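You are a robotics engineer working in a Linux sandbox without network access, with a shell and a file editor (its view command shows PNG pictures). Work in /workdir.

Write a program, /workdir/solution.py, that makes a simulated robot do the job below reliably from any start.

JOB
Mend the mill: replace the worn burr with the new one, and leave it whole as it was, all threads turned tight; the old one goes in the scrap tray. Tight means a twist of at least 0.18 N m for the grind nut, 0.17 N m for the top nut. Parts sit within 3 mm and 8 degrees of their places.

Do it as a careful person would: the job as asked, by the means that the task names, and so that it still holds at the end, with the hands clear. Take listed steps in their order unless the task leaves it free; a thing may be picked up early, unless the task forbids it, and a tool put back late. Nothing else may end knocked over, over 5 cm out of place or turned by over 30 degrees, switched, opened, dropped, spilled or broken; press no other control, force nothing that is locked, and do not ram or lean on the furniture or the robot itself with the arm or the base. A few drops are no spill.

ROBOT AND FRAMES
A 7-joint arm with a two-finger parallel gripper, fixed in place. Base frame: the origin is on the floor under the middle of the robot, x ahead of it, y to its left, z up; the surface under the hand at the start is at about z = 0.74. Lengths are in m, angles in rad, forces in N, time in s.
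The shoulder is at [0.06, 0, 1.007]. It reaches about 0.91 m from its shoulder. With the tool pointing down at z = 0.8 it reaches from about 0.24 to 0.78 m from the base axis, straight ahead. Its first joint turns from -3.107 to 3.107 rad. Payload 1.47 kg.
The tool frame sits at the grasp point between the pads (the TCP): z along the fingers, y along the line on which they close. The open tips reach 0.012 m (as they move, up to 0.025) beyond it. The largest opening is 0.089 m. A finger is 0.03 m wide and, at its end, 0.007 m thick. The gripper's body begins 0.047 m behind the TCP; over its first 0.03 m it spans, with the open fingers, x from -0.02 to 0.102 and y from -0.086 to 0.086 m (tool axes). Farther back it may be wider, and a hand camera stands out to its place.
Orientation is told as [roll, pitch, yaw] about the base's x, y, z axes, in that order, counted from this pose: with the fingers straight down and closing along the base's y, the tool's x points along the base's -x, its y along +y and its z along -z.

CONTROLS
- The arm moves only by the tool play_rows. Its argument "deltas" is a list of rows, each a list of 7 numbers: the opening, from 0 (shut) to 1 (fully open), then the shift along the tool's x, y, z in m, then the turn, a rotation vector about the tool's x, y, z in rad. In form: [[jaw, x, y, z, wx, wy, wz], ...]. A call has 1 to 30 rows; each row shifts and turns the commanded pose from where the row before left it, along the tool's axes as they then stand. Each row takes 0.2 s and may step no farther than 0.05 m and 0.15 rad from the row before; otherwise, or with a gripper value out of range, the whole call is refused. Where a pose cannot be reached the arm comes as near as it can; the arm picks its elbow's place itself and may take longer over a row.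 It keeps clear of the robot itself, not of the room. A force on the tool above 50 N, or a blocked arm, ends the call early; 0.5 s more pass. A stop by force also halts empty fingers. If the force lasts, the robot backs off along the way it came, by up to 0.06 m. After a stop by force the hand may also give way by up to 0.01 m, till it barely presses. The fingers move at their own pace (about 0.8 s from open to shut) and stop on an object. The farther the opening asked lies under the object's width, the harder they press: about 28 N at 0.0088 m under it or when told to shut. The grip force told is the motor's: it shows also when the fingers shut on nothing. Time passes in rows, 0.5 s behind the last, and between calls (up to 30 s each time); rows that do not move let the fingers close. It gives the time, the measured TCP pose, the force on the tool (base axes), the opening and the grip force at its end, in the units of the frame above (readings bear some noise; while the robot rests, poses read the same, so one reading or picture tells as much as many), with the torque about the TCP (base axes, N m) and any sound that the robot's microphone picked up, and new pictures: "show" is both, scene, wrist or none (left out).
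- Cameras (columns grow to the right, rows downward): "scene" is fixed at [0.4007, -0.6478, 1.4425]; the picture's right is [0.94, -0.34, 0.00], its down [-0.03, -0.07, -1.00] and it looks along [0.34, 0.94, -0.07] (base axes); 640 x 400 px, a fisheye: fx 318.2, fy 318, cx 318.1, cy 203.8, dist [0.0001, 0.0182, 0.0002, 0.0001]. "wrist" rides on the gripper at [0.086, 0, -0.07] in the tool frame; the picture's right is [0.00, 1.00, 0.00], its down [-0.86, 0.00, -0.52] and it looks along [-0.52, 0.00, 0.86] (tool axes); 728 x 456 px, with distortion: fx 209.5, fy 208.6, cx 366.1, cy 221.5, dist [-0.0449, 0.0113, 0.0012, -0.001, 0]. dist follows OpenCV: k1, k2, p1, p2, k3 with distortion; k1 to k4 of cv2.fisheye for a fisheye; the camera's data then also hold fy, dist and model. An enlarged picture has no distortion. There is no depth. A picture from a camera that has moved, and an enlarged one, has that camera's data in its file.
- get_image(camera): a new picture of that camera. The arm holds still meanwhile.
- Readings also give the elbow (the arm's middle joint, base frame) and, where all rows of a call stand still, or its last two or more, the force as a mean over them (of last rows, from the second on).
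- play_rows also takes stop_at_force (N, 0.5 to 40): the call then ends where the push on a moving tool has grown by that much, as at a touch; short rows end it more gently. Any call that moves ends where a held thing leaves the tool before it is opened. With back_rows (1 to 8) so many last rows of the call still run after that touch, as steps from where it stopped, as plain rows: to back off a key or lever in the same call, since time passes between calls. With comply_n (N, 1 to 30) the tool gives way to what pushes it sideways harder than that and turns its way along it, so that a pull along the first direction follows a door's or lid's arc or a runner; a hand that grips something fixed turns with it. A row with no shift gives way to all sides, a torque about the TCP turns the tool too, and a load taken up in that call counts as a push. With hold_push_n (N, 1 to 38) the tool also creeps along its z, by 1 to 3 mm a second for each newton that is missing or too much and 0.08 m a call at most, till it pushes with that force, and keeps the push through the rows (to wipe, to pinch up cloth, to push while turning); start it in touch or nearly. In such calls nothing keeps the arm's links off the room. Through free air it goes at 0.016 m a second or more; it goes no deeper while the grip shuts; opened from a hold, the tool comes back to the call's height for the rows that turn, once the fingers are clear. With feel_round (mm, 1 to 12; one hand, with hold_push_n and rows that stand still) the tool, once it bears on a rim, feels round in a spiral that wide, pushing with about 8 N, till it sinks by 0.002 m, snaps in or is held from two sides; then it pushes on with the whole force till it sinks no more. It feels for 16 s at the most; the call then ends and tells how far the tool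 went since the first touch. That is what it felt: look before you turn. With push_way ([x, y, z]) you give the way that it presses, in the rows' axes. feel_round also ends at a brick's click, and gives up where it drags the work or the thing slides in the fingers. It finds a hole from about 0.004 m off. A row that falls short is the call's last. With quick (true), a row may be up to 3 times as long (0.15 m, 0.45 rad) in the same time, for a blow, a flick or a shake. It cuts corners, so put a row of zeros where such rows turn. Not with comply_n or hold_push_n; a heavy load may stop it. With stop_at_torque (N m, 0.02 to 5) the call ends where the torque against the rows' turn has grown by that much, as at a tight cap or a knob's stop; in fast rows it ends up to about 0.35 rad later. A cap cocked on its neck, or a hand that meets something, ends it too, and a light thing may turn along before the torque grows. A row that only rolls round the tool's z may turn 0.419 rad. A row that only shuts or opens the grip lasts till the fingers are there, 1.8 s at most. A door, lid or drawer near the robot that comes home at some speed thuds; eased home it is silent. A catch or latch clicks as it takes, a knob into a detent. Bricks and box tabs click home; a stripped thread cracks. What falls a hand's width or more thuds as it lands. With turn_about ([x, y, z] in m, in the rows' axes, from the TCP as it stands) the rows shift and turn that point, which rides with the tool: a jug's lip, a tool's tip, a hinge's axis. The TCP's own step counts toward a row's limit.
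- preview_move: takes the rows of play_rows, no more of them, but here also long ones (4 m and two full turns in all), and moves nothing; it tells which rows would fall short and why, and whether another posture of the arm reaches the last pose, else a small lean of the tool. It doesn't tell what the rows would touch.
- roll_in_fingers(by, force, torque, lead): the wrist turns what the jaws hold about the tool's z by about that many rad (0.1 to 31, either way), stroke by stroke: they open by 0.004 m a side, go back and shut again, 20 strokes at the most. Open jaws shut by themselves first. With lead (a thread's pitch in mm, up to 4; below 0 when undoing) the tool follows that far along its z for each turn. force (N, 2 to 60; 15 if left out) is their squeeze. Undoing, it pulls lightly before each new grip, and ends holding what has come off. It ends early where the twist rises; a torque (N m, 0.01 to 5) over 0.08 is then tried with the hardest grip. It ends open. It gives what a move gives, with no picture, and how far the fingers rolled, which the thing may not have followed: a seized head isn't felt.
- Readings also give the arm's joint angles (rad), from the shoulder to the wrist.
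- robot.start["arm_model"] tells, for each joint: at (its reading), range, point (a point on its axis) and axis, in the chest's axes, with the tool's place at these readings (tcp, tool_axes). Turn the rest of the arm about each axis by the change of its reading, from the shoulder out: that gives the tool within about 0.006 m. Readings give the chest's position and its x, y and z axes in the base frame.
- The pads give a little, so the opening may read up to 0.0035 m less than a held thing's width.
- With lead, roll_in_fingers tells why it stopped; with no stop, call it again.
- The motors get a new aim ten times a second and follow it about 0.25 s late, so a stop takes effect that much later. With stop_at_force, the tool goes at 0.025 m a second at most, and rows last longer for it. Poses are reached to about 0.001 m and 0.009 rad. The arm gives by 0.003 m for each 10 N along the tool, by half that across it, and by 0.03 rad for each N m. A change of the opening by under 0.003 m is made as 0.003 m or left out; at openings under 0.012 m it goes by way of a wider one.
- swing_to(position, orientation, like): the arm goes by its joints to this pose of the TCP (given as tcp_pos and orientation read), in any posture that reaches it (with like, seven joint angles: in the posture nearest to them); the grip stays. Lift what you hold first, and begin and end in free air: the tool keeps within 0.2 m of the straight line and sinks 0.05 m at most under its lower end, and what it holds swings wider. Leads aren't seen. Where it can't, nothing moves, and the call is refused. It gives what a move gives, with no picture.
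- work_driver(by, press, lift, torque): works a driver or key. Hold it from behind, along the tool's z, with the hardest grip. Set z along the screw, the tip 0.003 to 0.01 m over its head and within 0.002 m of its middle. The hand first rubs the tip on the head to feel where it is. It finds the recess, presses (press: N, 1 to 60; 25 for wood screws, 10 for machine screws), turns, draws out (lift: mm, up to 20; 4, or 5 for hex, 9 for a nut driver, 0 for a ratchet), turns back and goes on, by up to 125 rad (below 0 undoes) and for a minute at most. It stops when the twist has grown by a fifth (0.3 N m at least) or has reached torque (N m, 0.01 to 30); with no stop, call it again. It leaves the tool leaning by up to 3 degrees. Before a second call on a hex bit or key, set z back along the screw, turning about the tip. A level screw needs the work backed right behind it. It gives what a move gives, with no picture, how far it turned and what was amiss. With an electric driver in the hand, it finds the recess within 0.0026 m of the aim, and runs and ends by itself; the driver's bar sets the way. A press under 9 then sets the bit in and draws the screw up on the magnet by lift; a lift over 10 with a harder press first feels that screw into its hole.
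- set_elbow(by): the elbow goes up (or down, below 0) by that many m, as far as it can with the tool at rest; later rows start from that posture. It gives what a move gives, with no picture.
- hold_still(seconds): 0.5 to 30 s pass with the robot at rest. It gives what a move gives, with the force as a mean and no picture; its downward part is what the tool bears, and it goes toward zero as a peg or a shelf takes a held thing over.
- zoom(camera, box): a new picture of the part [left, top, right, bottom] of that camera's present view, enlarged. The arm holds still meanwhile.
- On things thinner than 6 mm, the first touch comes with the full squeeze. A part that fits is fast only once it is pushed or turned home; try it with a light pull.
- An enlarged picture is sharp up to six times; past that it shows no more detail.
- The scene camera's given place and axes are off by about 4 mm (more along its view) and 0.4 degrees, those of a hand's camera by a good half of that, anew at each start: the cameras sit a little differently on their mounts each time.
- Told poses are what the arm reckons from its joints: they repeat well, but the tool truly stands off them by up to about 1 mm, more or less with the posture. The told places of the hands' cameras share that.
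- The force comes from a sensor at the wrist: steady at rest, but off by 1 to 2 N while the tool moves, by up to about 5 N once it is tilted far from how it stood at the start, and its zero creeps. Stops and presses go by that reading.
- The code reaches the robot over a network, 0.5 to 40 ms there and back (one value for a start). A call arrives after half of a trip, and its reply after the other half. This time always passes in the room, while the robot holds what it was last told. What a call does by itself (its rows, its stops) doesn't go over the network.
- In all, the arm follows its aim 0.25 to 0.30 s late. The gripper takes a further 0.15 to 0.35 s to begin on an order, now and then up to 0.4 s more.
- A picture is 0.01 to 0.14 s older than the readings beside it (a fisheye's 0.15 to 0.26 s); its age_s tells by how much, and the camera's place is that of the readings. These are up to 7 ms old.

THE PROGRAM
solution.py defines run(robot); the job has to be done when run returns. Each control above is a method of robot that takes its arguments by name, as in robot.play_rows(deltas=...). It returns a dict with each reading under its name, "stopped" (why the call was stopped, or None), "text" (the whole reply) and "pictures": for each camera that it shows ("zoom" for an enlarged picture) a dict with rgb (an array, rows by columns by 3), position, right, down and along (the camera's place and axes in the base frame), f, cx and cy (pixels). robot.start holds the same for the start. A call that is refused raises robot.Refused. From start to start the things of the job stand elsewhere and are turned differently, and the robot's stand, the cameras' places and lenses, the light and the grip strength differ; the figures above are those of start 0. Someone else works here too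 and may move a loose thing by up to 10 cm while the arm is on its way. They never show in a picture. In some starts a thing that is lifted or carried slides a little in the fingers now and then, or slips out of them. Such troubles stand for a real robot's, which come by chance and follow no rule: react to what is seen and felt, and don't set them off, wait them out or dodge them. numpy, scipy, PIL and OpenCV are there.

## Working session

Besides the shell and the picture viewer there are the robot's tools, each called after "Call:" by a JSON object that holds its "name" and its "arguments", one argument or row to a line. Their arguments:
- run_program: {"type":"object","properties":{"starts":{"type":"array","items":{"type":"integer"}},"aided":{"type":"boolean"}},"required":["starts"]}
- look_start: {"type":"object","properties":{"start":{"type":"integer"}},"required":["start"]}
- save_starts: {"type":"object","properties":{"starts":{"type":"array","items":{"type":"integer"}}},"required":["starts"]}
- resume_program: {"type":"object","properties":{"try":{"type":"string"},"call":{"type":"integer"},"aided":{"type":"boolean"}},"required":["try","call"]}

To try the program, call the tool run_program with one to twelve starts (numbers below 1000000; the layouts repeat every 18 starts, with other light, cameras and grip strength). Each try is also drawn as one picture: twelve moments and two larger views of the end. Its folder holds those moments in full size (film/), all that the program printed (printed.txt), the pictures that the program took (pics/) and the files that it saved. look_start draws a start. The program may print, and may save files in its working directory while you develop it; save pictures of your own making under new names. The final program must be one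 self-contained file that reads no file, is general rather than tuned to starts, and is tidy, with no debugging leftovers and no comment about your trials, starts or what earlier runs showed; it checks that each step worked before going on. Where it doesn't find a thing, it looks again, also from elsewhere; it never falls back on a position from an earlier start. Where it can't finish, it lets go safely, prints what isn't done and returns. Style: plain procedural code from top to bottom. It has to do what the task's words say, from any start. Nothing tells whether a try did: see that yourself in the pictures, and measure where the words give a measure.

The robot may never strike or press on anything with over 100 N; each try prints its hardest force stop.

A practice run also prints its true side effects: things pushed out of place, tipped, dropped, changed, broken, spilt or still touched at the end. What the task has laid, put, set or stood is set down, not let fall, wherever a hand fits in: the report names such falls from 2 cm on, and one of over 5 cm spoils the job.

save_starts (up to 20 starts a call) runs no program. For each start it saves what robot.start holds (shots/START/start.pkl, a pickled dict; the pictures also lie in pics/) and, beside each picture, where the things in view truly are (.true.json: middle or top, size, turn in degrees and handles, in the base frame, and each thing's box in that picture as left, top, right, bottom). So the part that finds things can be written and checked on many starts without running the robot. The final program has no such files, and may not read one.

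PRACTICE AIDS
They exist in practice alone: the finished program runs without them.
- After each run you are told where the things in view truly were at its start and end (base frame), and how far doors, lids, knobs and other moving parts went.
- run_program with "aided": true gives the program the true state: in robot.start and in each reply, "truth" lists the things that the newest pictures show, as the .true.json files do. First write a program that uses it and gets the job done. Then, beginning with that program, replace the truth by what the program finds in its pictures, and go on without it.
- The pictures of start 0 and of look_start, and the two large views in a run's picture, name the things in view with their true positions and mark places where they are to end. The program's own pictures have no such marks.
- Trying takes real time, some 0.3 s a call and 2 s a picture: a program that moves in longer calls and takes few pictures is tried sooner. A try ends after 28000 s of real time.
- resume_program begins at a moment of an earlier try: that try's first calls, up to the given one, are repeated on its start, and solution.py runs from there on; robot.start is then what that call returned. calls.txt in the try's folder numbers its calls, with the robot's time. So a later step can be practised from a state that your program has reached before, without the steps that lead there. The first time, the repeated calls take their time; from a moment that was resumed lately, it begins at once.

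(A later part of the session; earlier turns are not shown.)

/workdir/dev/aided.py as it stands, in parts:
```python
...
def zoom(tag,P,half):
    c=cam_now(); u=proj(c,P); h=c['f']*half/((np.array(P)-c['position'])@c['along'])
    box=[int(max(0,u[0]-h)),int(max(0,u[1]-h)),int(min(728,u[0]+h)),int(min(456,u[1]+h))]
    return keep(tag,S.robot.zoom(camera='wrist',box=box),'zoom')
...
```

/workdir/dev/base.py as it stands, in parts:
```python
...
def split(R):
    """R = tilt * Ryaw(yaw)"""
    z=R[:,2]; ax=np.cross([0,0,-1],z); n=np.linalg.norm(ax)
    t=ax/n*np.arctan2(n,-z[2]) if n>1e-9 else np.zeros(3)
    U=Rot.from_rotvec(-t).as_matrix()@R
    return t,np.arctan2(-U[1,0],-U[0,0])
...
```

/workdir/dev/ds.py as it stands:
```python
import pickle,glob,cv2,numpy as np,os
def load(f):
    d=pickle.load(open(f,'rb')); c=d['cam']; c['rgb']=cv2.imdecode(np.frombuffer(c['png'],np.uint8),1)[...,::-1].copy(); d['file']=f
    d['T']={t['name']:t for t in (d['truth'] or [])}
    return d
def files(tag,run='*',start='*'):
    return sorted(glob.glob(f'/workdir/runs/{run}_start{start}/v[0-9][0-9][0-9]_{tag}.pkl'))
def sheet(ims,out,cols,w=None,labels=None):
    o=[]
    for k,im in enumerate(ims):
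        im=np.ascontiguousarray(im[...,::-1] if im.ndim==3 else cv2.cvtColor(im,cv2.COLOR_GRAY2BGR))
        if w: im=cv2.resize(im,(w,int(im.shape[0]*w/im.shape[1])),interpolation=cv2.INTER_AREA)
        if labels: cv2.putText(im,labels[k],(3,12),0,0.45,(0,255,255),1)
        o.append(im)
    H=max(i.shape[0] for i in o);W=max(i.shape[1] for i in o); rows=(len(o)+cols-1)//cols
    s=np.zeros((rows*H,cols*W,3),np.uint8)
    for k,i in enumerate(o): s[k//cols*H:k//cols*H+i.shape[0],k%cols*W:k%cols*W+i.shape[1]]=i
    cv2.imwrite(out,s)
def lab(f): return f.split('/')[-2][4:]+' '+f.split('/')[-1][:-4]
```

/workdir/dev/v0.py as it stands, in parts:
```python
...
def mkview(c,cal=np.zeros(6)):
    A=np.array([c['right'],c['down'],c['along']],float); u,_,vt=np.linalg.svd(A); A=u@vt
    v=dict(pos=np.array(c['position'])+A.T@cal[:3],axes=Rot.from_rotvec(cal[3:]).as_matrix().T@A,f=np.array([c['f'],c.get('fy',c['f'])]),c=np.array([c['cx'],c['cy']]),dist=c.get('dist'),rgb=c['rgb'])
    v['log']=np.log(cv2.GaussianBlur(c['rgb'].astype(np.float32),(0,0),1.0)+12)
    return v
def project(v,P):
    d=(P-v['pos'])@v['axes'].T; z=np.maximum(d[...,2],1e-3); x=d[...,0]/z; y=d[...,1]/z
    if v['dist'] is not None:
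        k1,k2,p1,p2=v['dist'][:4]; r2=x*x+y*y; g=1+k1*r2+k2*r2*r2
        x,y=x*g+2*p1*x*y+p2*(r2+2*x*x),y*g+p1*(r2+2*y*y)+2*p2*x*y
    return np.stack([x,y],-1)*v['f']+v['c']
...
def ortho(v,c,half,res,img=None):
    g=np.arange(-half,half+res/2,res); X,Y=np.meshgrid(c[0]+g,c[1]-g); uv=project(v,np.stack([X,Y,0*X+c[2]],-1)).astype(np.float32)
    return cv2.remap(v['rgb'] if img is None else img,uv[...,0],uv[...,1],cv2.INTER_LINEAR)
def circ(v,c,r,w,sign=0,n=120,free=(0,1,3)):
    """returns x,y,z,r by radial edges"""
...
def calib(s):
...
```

View /tmp/a.png

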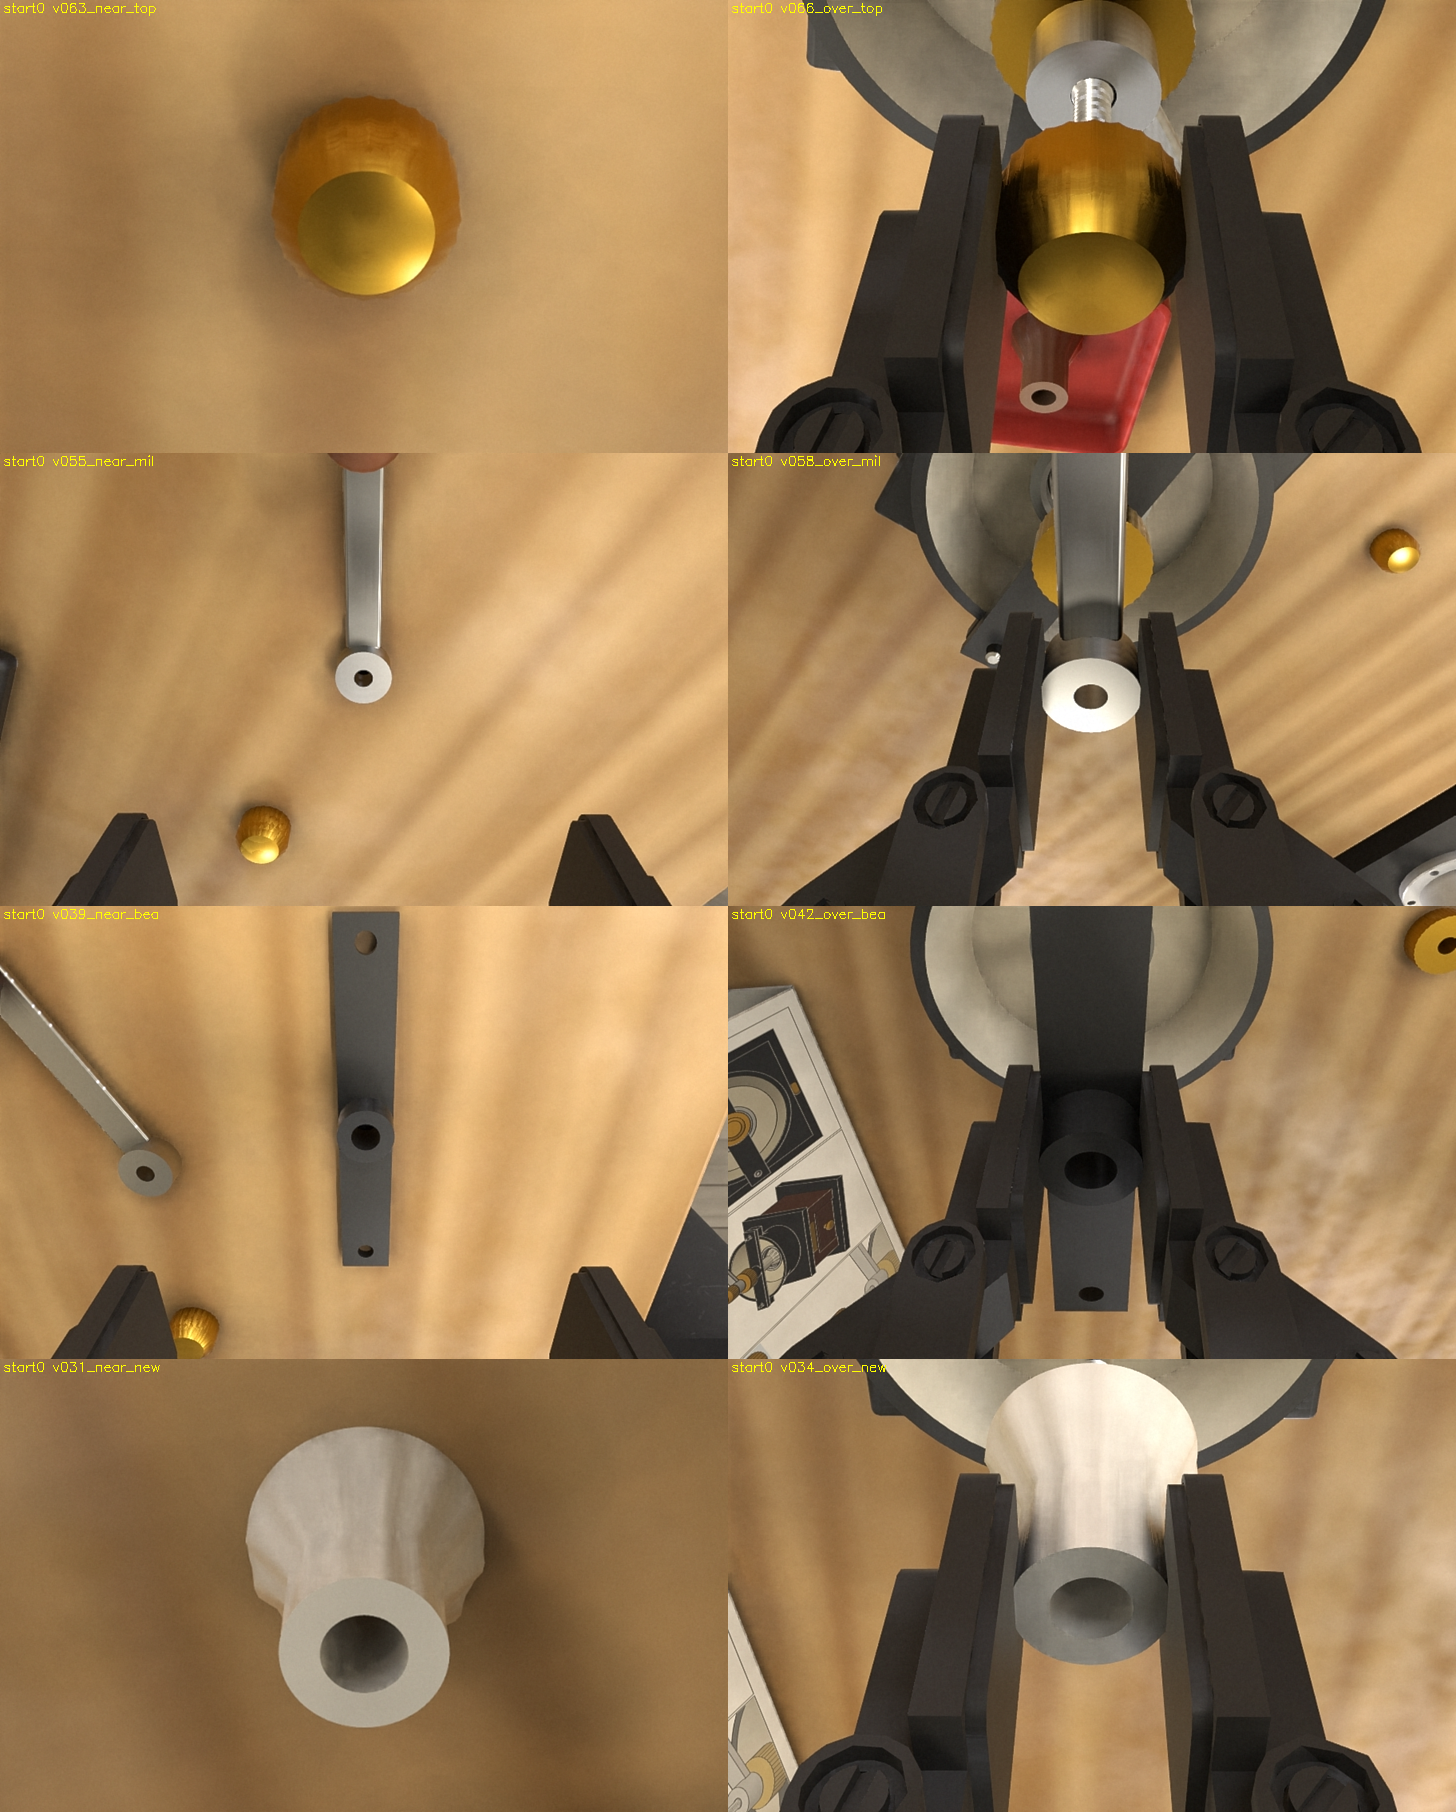

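```bash
cd /workdir/dev; cat > t3.py <<'E'
from ds import *; from v0 import *
np.set_printoptions(precision=2,suppress=True,linewidth=180)
parts={'top':('top nut',0.019,[0.0087]),'gri':('grind nut',0.012,[0.0178,0.0052]),'bea':('bearing bridge',0.018,[0.011,0.0056]),'new':('new burr',0.034,[0.0105,0.0055]),'mil':('mill crank',0.012,[0.011,0.0038])}
for k,(name,h,rs) in parts.items():
  for tag in ('near_','grip_','low_','free_'):
    for f in files(tag+k)[:7]:
        s=int(f.split('/')[-2].split('start')[1]); M,cal=calib(s); d=load(f); v=mkview(d['cam'],cal); t=d['T'].get(name)
        if t is None: continue
        c=np.array(t['centre']); 
        if k=='mil': a=np.radians(t['yaw']); c-=0.044*np.array([np.cos(a),np.sin(a),0])
        c[2]=t['foot_top_z'][0]+h
        o=[]
        for r in rs:
            q,fr,m=circ(v,c,r,0.0025 if r>0.006 else 0.002); o+=[*(q[:2]-c[:2])*1000,q[3]*1000,fr]
        print(tag+k,s,np.array(o))
E
python t3.py
```

```text
near_top 0 [-0.16 -0.96  8.92  0.69]
near_top 16 [-0.44 -0.74  8.92  0.76]
near_top 4 [-0.66 -0.68  8.9   0.67]
grip_top 0 [-0.5  -1.84  8.83  0.81]
grip_top 16 [-0.68 -1.24  8.84  0.82]
grip_top 4 [ 0.   -3.97 10.12  0.28]
low_top 0 [-0.02 -2.07  8.82  0.84]
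low_top 1 [-0.21 -0.54  8.8   0.81]
low_top 10 [-0.81 -2.89  8.8   0.82]
low_top 16 [-0.79 -0.71  8.88  0.85]
low_top 2 [ 1.82 -0.96  8.84  0.89]
low_top 4 [-0.37 -1.43  8.87  0.88]
low_top 5 [-0.5  -1.27  8.87  0.83]
free_top 0 [-0.32  0.52  8.92  0.89]
free_top 1 [-0.41  3.28  8.78  0.87]
free_top 10 [-0.    0.43  8.88  0.92]
free_top 15 [-1.95  1.08  8.76  0.82]
free_top 16 [-1.37  0.88  8.85  0.93]
free_top 2 [-0.08  0.66  8.79  0.88]
free_top 3 [-0.75  0.56  8.88  0.92]
near_gri 0 [-0.45  0.35 18.03  0.98 -0.43  0.37  5.35  1.  ]
near_gri 16 [-1.1   0.17 18.04  0.97 -1.1   0.2   5.36  1.  ]
near_gri 4 [-0.87  0.71 18.02  0.98 -0.88  0.75  5.33  1.  ]
grip_gri 0 [ 0.14  0.87 18.09  0.85  0.2   0.89  5.36  1.  ]
grip_gri 16 [-0.6   0.8  18.09  0.72 -0.53  0.81  5.36  1.  ]
grip_gri 4 [-0.47  0.65 18.01  0.74 -0.44  0.66  5.32  1.  ]
low_gri 0 [-0.41 -0.04 18.01  0.78 -0.36 -0.01  5.34  1.  ]
low_gri 16 [-0.68  0.25 18.    0.7  -0.64  0.26  5.35  1.  ]
low_gri 2 [ 2.2  -0.05 17.95  0.78  2.23 -0.03  5.33  1.  ]
low_gri 4 [-0.45 -0.44 17.91  0.82 -0.43 -0.43  5.3   1.  ]
low_gri 5 [-0.99  0.65 18.19  0.76 -0.94  0.67  5.42  1.  ]
low_gri 6 [-0.42  0.3  18.06  0.71 -0.4   0.28  5.37  1.  ]
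low_gri 7 [-0.37  1.31 18.11  0.68 -0.33  1.31  5.38  1.  ]
free_gri 0 [ 0.06 -0.88 18.12  0.67  0.07 -0.89  5.35  0.82]
free_gri 1 [ 0.64  0.76 18.15  0.63  0.16  0.51  4.87  0.46]
free_gri 10 [-0.19 -1.07 18.11  0.81 -0.3  -1.64  5.12  0.5 ]
free_gri 16 [-0.81 -1.16 18.02  0.72 -0.79 -1.14  5.34  0.81]
free_gri 2 [ 1.37 -1.25 18.03  0.76  1.38 -1.28  5.35  0.83]
free_gri 4 [ 0.22 -0.55 18.02  0.76  0.24 -0.56  5.33  0.8 ]
free_gri 5 [-0.65 -1.6  17.99  0.67 -0.63 -1.62  5.36  0.83]
near_bea 0 [-0.45 -0.02 11.03  0.64 -0.44 -0.01  5.48  1.  ]
near_bea 16 [-0.14  0.49 11.05  0.61 -0.17  0.5   5.48  1.  ]
near_bea 2 [ 2.49  0.39 11.08  0.58  2.49  0.38  5.49  1.  ]
near_bea 4 [-0.37 -0.3  11.03  0.91 -0.37 -0.21  5.39  1.  ]
near_bea 5 [-1.14  0.33 11.07  0.88 -1.13  0.32  5.55  1.  ]
near_bea 7 [-0.57  0.42 11.07  0.61 -0.57  0.35  5.49  1.  ]
near_bea 8 [-0.23  0.01 11.    0.62 -0.19  0.12  5.29  0.97]
grip_bea 0 [ 0.2   0.32 11.05  0.8   0.2   0.34  5.52  1.  ]
grip_bea 16 [-0.38  1.13 11.04  0.93 -0.37  1.14  5.52  1.  ]
grip_bea 2 [ 2.59  1.07 11.04  0.88  2.59  1.11  5.51  1.  ]
grip_bea 4 [ 0.55  0.02 11.03  0.76  0.55  0.06  5.46  1.  ]
grip_bea 5 [-0.69 -1.48  9.89  0.24 -1.62  2.85  5.65  1.  ]
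grip_bea 7 [-0.98  1.2  11.02  0.75 -0.97  1.2   5.53  1.  ]
grip_bea 8 [ 0.38 -0.53 10.98  0.79  0.39 -0.46  5.39  1.  ]
low_bea 0 [ 0.23  0.44 11.03  0.82  0.25  0.47  5.53  1.  ]
low_bea 16 [ 0.2   0.81 11.1   0.82  0.21  0.82  5.54  1.  ]
low_bea 2 [ 1.2  -0.06 10.99  0.66  1.21 -0.04  5.48  1.  ]
low_bea 4 [ 0.15  0.29 11.05  0.61  0.15  0.32  5.49  1.  ]
low_bea 5 [-0.54  1.01 11.08  0.8  -0.53  1.04  5.56  0.96]
low_bea 6 [ 0.14  0.93 11.11  0.76  0.13  0.93  5.54  1.  ]
low_bea 7 [-0.67  1.08 11.1   0.7  -0.66  1.09  5.56  1.  ]
free_bea 0 [-0.02  0.62 11.18  0.64  0.11  1.8   5.29  0.58]
free_bea 16 [-0.    0.5  11.05  0.76  0.49  1.45  4.8   0.47]
free_bea 2 [ 1.84  0.53 11.05  0.62  0.79 -0.17  4.39  0.59]
free_bea 4 [-0.69  0.29 11.01  0.63  0.35  0.53  4.16  0.47]
free_bea 5 [-1.08  0.49 11.14  0.75 -0.64  1.33  4.85  0.38]
free_bea 6 [-0.39  0.31 11.03  0.71 -0.32  1.49  5.09  0.57]
free_bea 7 [-1.22  0.5  11.03  0.7  -0.42  1.03  4.76  0.52]
near_new 0 [-0.2  -0.85 10.57  0.77 -0.2  -0.86  5.46  1.  ]
near_new 16 [-0.06 -1.01 10.56  0.8  -0.06 -1.03  5.46  1.  ]
near_new 2 [ 1.34 -0.67 10.53  0.97  1.34 -0.68  5.44  1.  ]
near_new 4 [ 0.22 -0.03 10.55  0.97  0.22 -0.03  5.44  1.  ]
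near_new 5 [-1.17 -1.84 10.54  0.81 -1.16 -1.85  5.46  0.88]
near_new 6 [-0.05  0.01 10.57  0.73 -0.05  0.03  5.46  0.98]
near_new 7 [-1.43 -2.27 10.53  0.97 -1.43 -2.28  5.46  1.  ]
grip_new 0 [-0.52 -0.56 10.53  0.74 -0.61 -0.59  5.49  0.66]
grip_new 16 [-0.36 -1.32 10.53  0.77 -0.38 -1.35  5.49  0.7 ]
grip_new 2 [ 1.63 -1.56 10.5   0.84  1.64 -1.57  5.45  0.95]
grip_new 4 [ 0.08  0.51 10.53  0.79  0.03  0.46  5.42  0.59]
grip_new 5 [-0.89 -1.48 10.54  0.68 -0.9  -1.49  5.49  0.89]
grip_new 6 [-0.38  1.16 10.66  0.59 -0.36  1.13  5.49  0.92]
grip_new 7 [-1.67 -1.66 10.56  0.75 -1.67 -1.64  5.47  0.98]
near_mil 0 [-0.11  0.58 11.16  1.   -0.14  0.63  3.7   1.  ]
near_mil 16 [-1.25  0.89 11.15  1.   -1.27  0.93  3.71  1.  ]
near_mil 4 [-1.14  0.03 11.14  1.   -1.14  0.05  3.64  1.  ]
grip_mil 0 [-0.67  1.52 11.33  0.9  -0.64  1.48  3.75  1.  ]
grip_mil 16 [-1.21  1.97 11.33  0.88 -1.2   1.94  3.78  1.  ]
grip_mil 4 [-1.09  0.91 11.3   0.88 -1.09  0.89  3.71  1.  ]
low_mil 0 [ 0.6  -1.53 10.63  0.35 -0.14  1.02  4.48  0.32]
low_mil 1 [ 1.5  -0.24 10.73  0.36 -0.91  0.84  4.58  0.27]
low_mil 10 [ 0.01 -1.49 10.92  0.31  0.05  0.01  4.44  0.32]
low_mil 16 [ 0.69 -0.93 10.7   0.36  0.74  1.71  4.52  0.3 ]
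low_mil 2 [ 1.42  1.72 11.23  0.34 -0.79 -0.29  4.46  0.35]
low_mil 4 [ 0.8  -0.91 10.92  0.3  -3.92  6.91 11.76  0.56]
low_mil 5 [-0.49 -0.8  10.8   0.33 -5.27  7.53 11.85  0.47]
```

```bash
cd /workdir/dev; cat > t4.py <<'E'
from ds import *; from v0 import *
ims=[];L=[]
for s in (0,2,4,5,6,7,8,16):
    f=files('tray',start=s)[0]; M,cal=calib(s); d=load(f); v=mkview(d['cam'],cal)
    c=np.array([M[0]-0.13,M[1]-0.12,0.75]); o=ortho(v,c,0.22,0.002); lg=ortho(v,c,0.22,0.002,v['log'])
    ch=np.stack([lg[...,1]-lg[...,0],lg[...,2]-lg[...,0],lg.mean(-1)],-1); w=np.median(ch.reshape(-1,3),0); print(s,w); ch-=w
    ims+=[o,np.clip(128+ch[...,0]*400,0,255).astype(np.uint8),np.clip(128+ch[...,1]*160,0,255).astype(np.uint8),np.clip(128+ch[...,2]*100,0,255).astype(np.uint8)]
sheet(ims,'/tmp/a.png',8)
E
python t4.py
```

```text
0 [-0.21314335 -0.5764365   5.0567107 ]
2 [-0.19944096 -0.55331707  4.729635  ]
4 [-0.21622562 -0.6347246   4.9909215 ]
5 [-0.314641   -0.73666763  4.5424075 ]
6 [-0.22265816 -0.651896    4.7463474 ]
7 [-0.2322874 -0.634367   4.7281685]
8 [-0.28024197 -0.7628889   4.9447637 ]
16 [-0.2436881  -0.65982485  4.835485  ]
```

View /tmp/a.png

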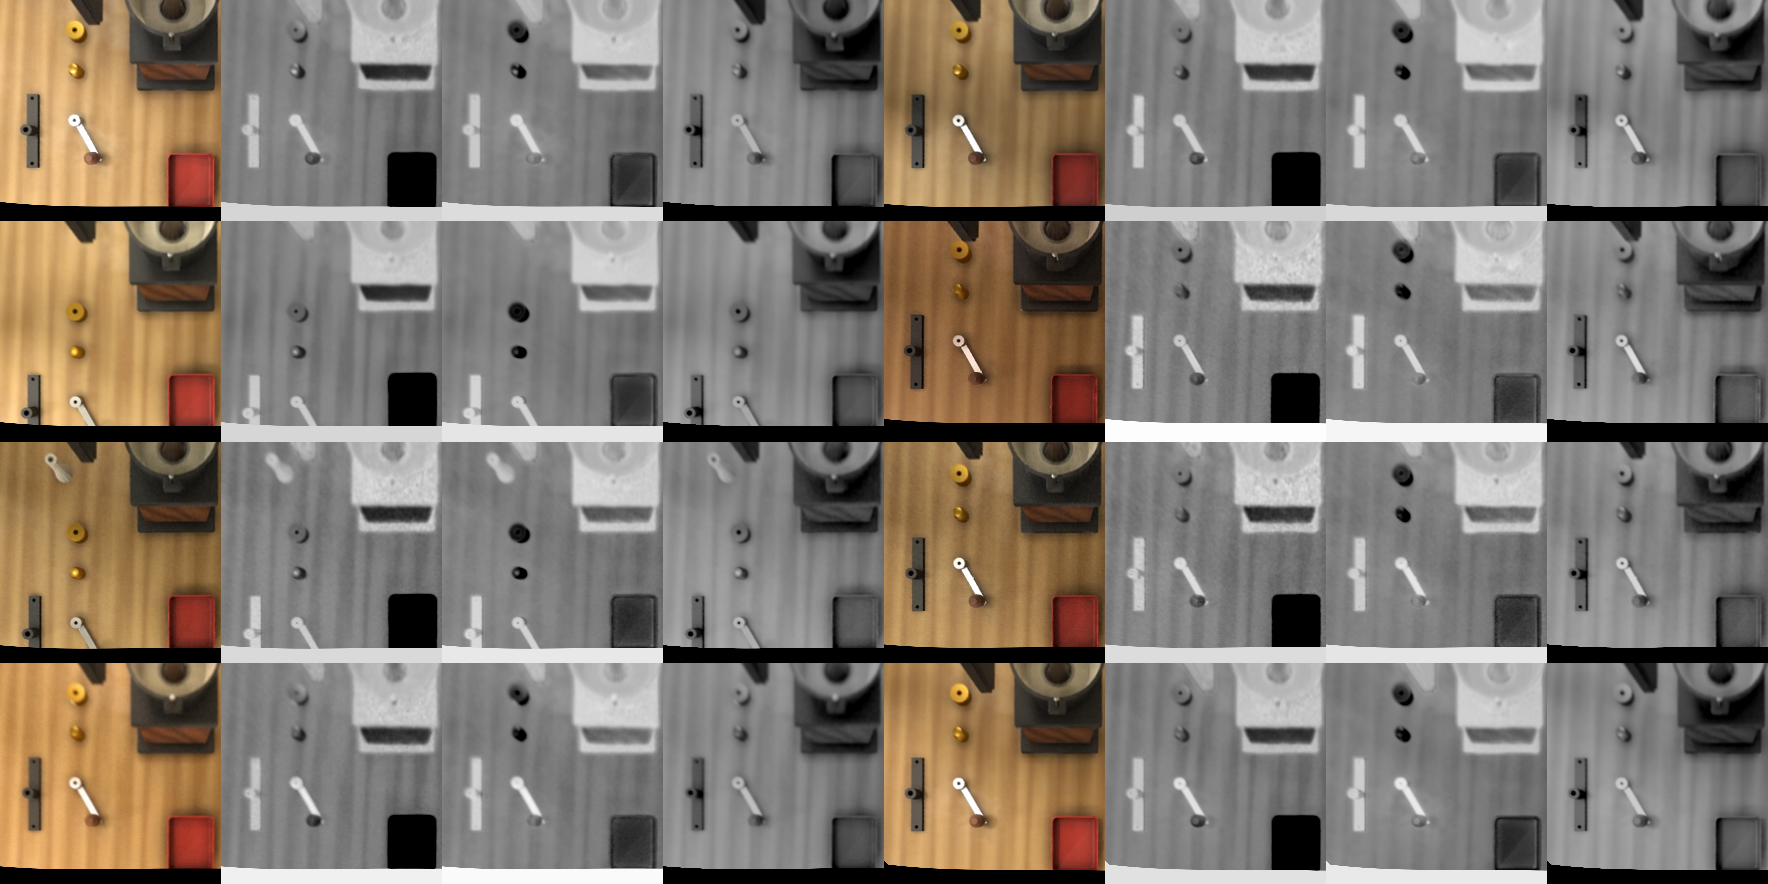

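```bash
cd /workdir/runs; cut -c1-150 017_start16/log.txt | grep -E ' (un|on) |touch|tight|align'; echo; cut -c1-150 017_start1/log.txt | grep -E ' (un|on) '; grep -E ' (un|on) ' 017_start15/log.txt
```

```text
28.3  un 0 [ 0.  -0.3 -2.3] [0.62, -0.07, -5.78] [0.03, -0.09, 0.03] 0.0248 None
35.2  un 1 [ 0.4 -0.6 -1.9] [0.13, -2.32, -4.83] [-0.06, -0.1, 0.03] 0.0248 None
42.6  un 2 [ 0.1 -0.2 -1.6] [0.83, 0.01, -5.78] [0.04, -0.12, 0.03] 0.0248 None
49.7  un 3 [ 0.2 -0.4 -1.8] [0.34, -2.57, -4.69] [0.02, -0.04, 0.03] 0.0244 None
56.9  un 4 [ 0.  -0.4 -1. ] [0.77, -0.49, -3.87] [0.02, -0.05, 0.03] 0.0244 None
64.0  un 5 [ 0.1 -0.3 -1.3] [0.68, -0.61, -5.89] [0.07, -0.05, 0.03] 0.0248 None
71.4  un 6 [ 0.2 -0.6  0. ] [-0.04, -2.63, -3.5] [-0.03, -0.08, 0.03] 0.0248 None
78.5  un 7 [ 0.1 -0.3  0.2] [0.55, 0.58, -5.4] [-0.06, -0.1, 0.01] 0.0248 None
85.9  un 8 [ 0.1 -0.4  0.7] [-0.08, -2.48, -3.34] [-0.06, -0.06, 0.03] 0.0248 None
93.2  un 9 [-0.1 -0.4  3.1] [-0.22, -0.32, -0.22] [0.03, -0.04, 0.0] 0.0244 None
103.9 STOP stopped in row 7: the force on the tool changed by as much as was asked; the commanded pose now lies on the row's line, as far along as the
121.5 STOP stopped in row 8: the force on the tool changed by as much as was asked; the commanded pose now lies on the row's line, as far along as the
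134.6  un 0 [-0.3 -0.1 -1.2] [2.34, 1.88, -3.43] [0.04, 0.06, 0.03] 0.036 None
141.8  un 1 [-0.2  0.2 -1.7] [2.01, 2.39, -3.18] [0.06, 0.17, 0.02] 0.036 None
149.1  un 2 [-0.2  0.  -1.3] [2.15, 2.5, -3.67] [0.02, -0.06, -0.03] 0.0356 None
156.4  un 3 [-0.2 -0.3 -1.5] [2.67, 2.09, -4.09] [0.05, -0.1, -0.02] 0.0352 None
163.8  un 4 [-0.2  0.4 -1.4] [1.89, 2.32, -3.02] [-0.04, -0.04, -0.02] 0.0348 None
171.3  un 5 [ 0.  -0.1 -2. ] [0.9, -0.03, -5.15] [0.04, -0.04, 0.03] 0.0356 None
178.7  un 6 [-0.2  0.1 -1.5] [1.51, 2.4, -3.23] [0.01, -0.08, -0.02] 0.036 None
185.8  un 7 [-0.3  0.5 -1.7] [2.43, 2.37, -4.98] [0.0, -0.11, -0.02] 0.036 None
193.2  un 8 [-0.2  0.  -1.2] [0.62, 1.14, -4.04] [0.01, -0.1, 0.03] 0.0356 None
200.3  un 9 [-0.3 -0.6  0.6] [-0.1, -0.07, -0.87] [0.02, -0.02, 0.0] 0.0352 None
212.1 STOP stopped in row 7: the force on the tool changed by as much as was asked; the commanded pose now lies on the row's line, as far along as the
230.6 STOP stopped in row 7: the force on the tool changed by as much as was asked; the commanded pose now lies on the row's line, as far along as the
291.8 touch new burr 0.88 want 0.88 [-0.2, -0.4, 0.5] stopped in row 23: the force on the tool changed by as much as was asked; the commanded pose now
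319.1 touch bearing bridge 0.8906 want 0.891 [-0.4, -0.4, -0.1] stopped in row 15: the force on the tool changed by as much as was asked; the commande
348.5 touch grind nut 0.9174 want 0.917 [-0.2, -0.2, 0.7] stopped in row 10: the force on the tool changed by as much as was asked; the commanded pose
351.9  on 0 0.9164 [-0.1 -0.4  1.5] [0.0, 0.0, 2.6] [0.02, -0.02, -0.01] 0.0352 None
359.1  on 1 0.9143 [-0.2 -0.7  0.4] [-1.6, -2.2, 0.2] [0.02, -0.07, 0.03] 0.0356 None
365.8  on 2 0.9131 [-0.1 -0.3  0.1] [-0.7, -0.2, -0.2] [0.01, -0.06, 0.02] 0.036 None
373.0  on 3 0.912 [-0.2 -0.3  0. ] [-0.3, -0.6, 0.1] [0.07, -0.02, 0.0] 0.036 None
380.5  on 4 0.9111 [-0.3 -0.4  0.1] [-0.7, -0.5, 0.2] [0.03, -0.01, 0.02] 0.0356 None
387.9  on 5 0.91 [-0.3 -0.5 -0. ] [-1.2, -2.0, 0.0] [-0.02, 0.02, -0.01] 0.0352 None
395.4  on 6 0.9091 [-0.1 -0.4  0.1] [-0.1, 0.4, -0.1] [-0.16, -0.16, 0.01] 0.0352 None
402.8  on 7 0.9074 [-0.2 -0.5 -0.7] [-0.8, -2.6, 0.3] [0.0, -0.09, 0.01] 0.0356 None
412.5  on 8 0.9073 [ 0.  -0.3  0.2] [1.9, -0.9, 0.5] [0.05, -0.14, -0.02] 0.036 None
419.8  on 9 0.9079 [0. 0. 0.] [-0.7, 0.5, 2.3] [-0.06, 0.02, -0.04] 0.0356 stopped in row 6: the torque grew by the amount asked; the commanded pose i
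425.6 tight grind nut [0.19, 0.37] 28.0
452.4 touch mill crank 0.9242 want 0.924 [-0.4, -0.2, 0.9] stopped in row 9: the force on the tool changed by as much as was asked; the commanded pose
482.0 touch top nut 0.9428 want 0.944 [-0.2, -0.2, 0.8] stopped in row 5: the force on the tool changed by as much as was asked; the commanded pose no
485.3  on 0 0.9423 [ 0.1 -0.4  1.7] [-0.3, 0.4, 4.2] [0.04, -0.01, 0.02] 0.0244 None
493.2  on 1 0.9397 [ 0.3 -0.1 -0.3] [0.3, 0.0, 0.4] [0.02, -0.04, 0.02] 0.0248 None
500.1  on 2 0.9394 [ 0.1 -0.4  0.1] [-0.3, -0.4, 2.9] [0.02, -0.01, 0.01] 0.0248 None
507.0  on 3 0.9379 [ 0.  -0.4 -0.8] [-0.8, 0.1, 2.7] [0.03, -0.02, 0.01] 0.0248 None
513.7  on 4 0.9372 [ 0.  -0.3 -0.8] [-0.4, -0.2, 2.7] [0.02, -0.06, 0.04] 0.0248 None
520.8  on 5 0.9363 [ 0.2  0.  -1.1] [-0.6, -0.1, 2.5] [0.03, 0.0, 0.0] 0.0244 None
527.7  on 6 0.935 [ 0.   0.  -1.7] [-0.6, -0.4, 0.3] [-0.01, -0.04, 0.03] 0.0244 None
534.6  on 7 0.934 [ 0.  -0.1 -2.1] [-0.8, 0.1, 2.2] [0.08, 0.03, 0.0] 0.0244 None
544.1  on 8 0.9327 [ 0.2  0.  -2.7] [-0.1, -0.5, -1.6] [-0.02, -0.09, -0.01] 0.0248 None
553.8 align [-0.6, -0.6, 0.3] [0.02, -0.06, 0.01] 0.0152
567.1  on 0 0.9363 [0. 0. 0.] [-1.1, -0.3, 0.9] [-0.01, -0.04, -0.06] 0.024 stopped in row 6: the torque grew by the amount asked; the commanded pose 
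575.8 tight top nut [0.08, 0.12, 0.15, 0.15, 0.24, 0.25, 0.29] 28.0

27.9  un 0 [-0.4  1.7 -2.4] [1.43, 2.92, -4.16] [0.07, -0.12, -0.02] 0.025 None
35.3  un 1 [-0.4  1.2 -2.1] [1.82, 2.5, -4.26] [0.14, -0.08, 0.01] 0.0246 None
42.7  un 2 [-0.8  1.8 -1.8] [-0.02, 3.02, -4.77] [0.03, -0.01, -0.01] 0.0242 None
49.9  un 3 [-0.3  1.4 -1.4] [1.92, 2.47, -4.84] [0.03, -0.07, -0.03] 0.0246 None
57.0  un 4 [-0.4  1.6 -1. ] [0.84, 2.37, -3.22] [0.01, -0.04, -0.02] 0.025 None
64.6  un 5 [-0.5  2.  -0.5] [-1.17, 2.93, -4.69] [0.15, -0.18, -0.02] 0.025 None
71.8  un 6 [-0.7  1.8 -0.8] [-0.21, 2.86, -4.15] [0.08, -0.09, -0.02] 0.025 None
79.0  un 7 [-0.7  1.8 -0.1] [-0.01, 2.88, -4.45] [0.1, -0.12, -0.02] 0.0246 None
86.1  un 8 [-0.3  1.6  0.4] [1.67, 2.98, -4.81] [0.01, -0.15, -0.03] 0.0242 None
93.5  un 9 [-0.4  1.3  3.7] [-1.01, 2.43, -0.87] [0.01, -0.03, -0.01] 0.0246 None
104.6 STOP stopped in row 7: the force on the tool changed by as much as was asked; the commanded pose now lies on the row's line, as far along as the
122.6 STOP stopped in row 8: the force on the tool changed by as much as was asked; the commanded pose now lies on the row's line, as far along as the
134.3  un 0 [-0.6  1.6 -2.1] [0.44, 2.72, -4.03] [0.02, -0.06, 0.04] 0.0355 None
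141.9  un 1 [-0.4  1.5 -1.9] [0.93, 2.88, -3.43] [0.07, 0.01, -0.01] 0.0351 None
29.4  un 0 [-0.4  0.8 -2.3] [0.38, 2.6, -2.04] [0.04, -0.06, 0.03] 0.0249 None
```

```bash
cd /workdir; cp solution.py dev/solution_aided.py; cat > solution.py <<'E'
import numpy as np
def run(robot):
    robot.swing_to(position=[0.5,0,1.05],orientation=[0,0,3.14],like=[0,0,0,1.5,0,1.5,0])
    def t(row,n=4):
        a=robot.play_rows(deltas=[[1,0,0,0,0,0,0]])
        for i in range(n): b=robot.play_rows(deltas=[row]*30)
        print(row,np.round((np.array(b['tcp_pos'])-a['tcp_pos'])*1000,2),np.round(np.array(b['orientation'])-a['orientation'],4),'want',np.round(np.array(row[1:])*30*n*1000,1))
    t([1,0,0,0.00004,0,0,0]); t([1,0,0,0.00006,0,0,0]); t([1,0,0,0.00014,0,0,0]); t([1,0,0,0,0,0,0.0004]); t([1,0,0,0,0,0,0.0006]);t([1,0,0,0,0,0,0.00014])
    print(robot.play_rows(deltas=[[1,0,0,0,0,0,0]]*3).keys())
    for box in ([0,0,728,456],[200,0,530,330],[300,100,420,300]):
        z=robot.zoom(camera='wrist',box=box); c=z['pictures']['zoom']; print(box,c['rgb'].shape,c['f'],c['cx'],c['cy'],c['along'],z['text'])
    print(robot.start['pictures']['wrist'].keys(), robot.start['text'][:600])
E
```

```text
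(no output)
```

Call:
{"name": "run_program", "arguments": {
  "starts": [0]
}}

```text
start 0: the program ran to its end; ended at 166 s after 35 calls; force stops 0; side effects: none; picture: runs/018_start0/film.png
truly, at the start (base frame, m): new burr middle [0.682, -0.027, 0.757], turned -99.0 degrees; bearing bridge middle [0.635, -0.17, 0.874], turned -90.0 degrees; mill crank middle [0.66, -0.206, 0.917], turned -55.0 degrees; grind nut middle [0.635, -0.17, 0.889], turned -90.0 degrees; top nut middle [0.635, -0.17, 0.92], turned -90.0 degrees; worn burr middle [0.635, -0.17, 0.848], turned -90.0 degrees; mill scrap top [0.665, -0.43, 0.744], turned -90.0 degrees; hand coffee mill middle [0.635, -0.17, 0.831], turned -90.0 degrees
truly, at the end (base frame, m): new burr middle [0.682, -0.027, 0.757], turned -99.0 degrees; bearing bridge middle [0.635, -0.17, 0.874], turned -90.0 degrees; mill crank middle [0.66, -0.206, 0.917], turned -55.0 degrees; grind nut middle [0.635, -0.17, 0.889], turned -90.0 degrees; top nut middle [0.635, -0.17, 0.92], turned -90.0 degrees; worn burr middle [0.635, -0.17, 0.848], turned -90.0 degrees; mill scrap top [0.665, -0.43, 0.744], turned -90.0 degrees; hand coffee mill middle [0.635, -0.17, 0.831], turned -90.0 degrees; coffee mill drawer middle [0.624, -0.17, 0.77], slid to 0.0 (shut 0.0, open 0.06)
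truly, parts that move: coffee mill drawer slides from 0 (shut) to 60 (open) mm: 0 at the start, 0 to 0 on the way, 0 at the end
[1, 0, 0, 4e-05, 0, 0, 0] [0. 0. 0.] [0. 0. 0.] want [0.  0.  4.8 0.  0.  0. ]
[1, 0, 0, 6e-05, 0, 0, 0] [  0.2   0.2 -11.9] [0. 0. 0.] want [0.  0.  7.2 0.  0.  0. ]
[1, 0, 0, 0.00014, 0, 0, 0] [ -0.5  -0.8 -12.3] [0. 0. 0.] want [ 0.   0.  16.8  0.   0.   0. ]
[1, 0, 0, 0, 0, 0, 0.0004] [0. 0. 0.] [ 0.     0.    -0.035] want [ 0.  0.  0.  0.  0. 48.]
[1, 0, 0, 0, 0, 0, 0.0006] [0.1 0.1 0. ] [ 0.     0.    -0.069] want [ 0.  0.  0.  0.  0. 72.]
[1, 0, 0, 0, 0, 0, 0.00014] [0. 0. 0.] [ 0.     0.    -0.018] want [ 0.   0.   0.   0.   0.  16.8]
dict_keys(['stopped', 'text', 'time', 'tcp_pos', 'orientation', 'force', 'mean force', 'torque', 'finger_gap', 'gripper_force', 'joint angles', 'elbow', "joints allow a turn about the tool's z of", 'chest position', 'chest axes', 'pictures'])
[0, 0, 728, 456] (453, 728, 3) 199.3 364.0 220.9 [-0.5134  0.0658 -0.8556] 0.95 times; it has an f, cx and cy of its own
[200, 0, 530, 330] (453, 728, 3) 274.0 364.5 306.4 [-0.5134  0.0658 -0.8556] 1.31 times; it has an f, cx and cy of its own
[300, 100, 420, 300] (453, 728, 3) 465.7 377.5 276.7 [-0.5134  0.0658 -0.8556] 2.22 times; it has an f, cx and cy of its own
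dict_keys(['position', 'right', 'down', 'along', 'f', 'cx', 'cy', 'fy', 'dist', 'model', 'age_s', 'rgb']) time: 0.0
tcp_pos: [0.445, -0.129, 1.1874]
orientation: [-0.002, 0.0, 0.002]
force: [0.0, 0.0, 0.0]
torque: [0.0, 0.0, 0.0]
finger_gap: 0.0887
gripper_force: 0.0
joint angles: [-2.046, -0.71, 1.011, 1.531, 0.637, 1.957, 2.246]
elbow: [0.1768, 0.1309, 1.2471]
chest position: [0.0002, 0.0001, 1.0072]
chest axes: [[1.0, 0.0, 0.0], [0.0, 1.0, 0.0], [0.0, 0.0, 1.0]]
```

```bash
cd /workdir; cp dev/solution_aided.py solution.py; cd dev; cat > t5.py <<'E'
from ds import *; from v0 import *
np.set_printoptions(precision=2,suppress=True,linewidth=180)
def oo(v,c,yaw,x0,x1,y0,y1,res):
    X,Y=np.meshgrid(np.arange(x0,x1,res),np.arange(y1,y0,-res)); P=np.stack([c[0]+X*np.cos(yaw)-Y*np.sin(yaw),c[1]+X*np.sin(yaw)+Y*np.cos(yaw),0*X+c[2]],-1); uv=project(v,P).astype(np.float32)
    o=cv2.remap(v['rgb'],uv[...,0],uv[...,1],cv2.INTER_CUBIC)
    for x in np.arange(np.ceil(x0*100),x1*100):
        for y in np.arange(np.ceil(y0*100),y1*100): cv2.circle(o,(int(round((x/100-x0)/res)),int(round((y1-y/100)/res))),1,(0,255,0),-1)
    return o
ims=[]
for s in (0,16):
    M,cal=calib(s)
    for f in files('mill',start=s):
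        v=mkview(load(f)['cam'],cal); ims.append(oo(v,[*M,0.907],np.radians(-55),-0.02,0.11,-0.02,0.02,0.0002))
    for f in files('mill',start=s):
        v=mkview(load(f)['cam'],cal); ims.append(np.hstack([oo(v,[*M,0.876],np.radians(a),0.05,0.085,-0.02,0.02,0.0002) for a in (-90,90)]+[oo(v,[*M,0.935],np.radians(-55),0.06,0.11,-0.02,0.02,0.0002)]))
sheet(ims,'/tmp/a.png',2)
E
python t5.py
```

```text
(no output)
```

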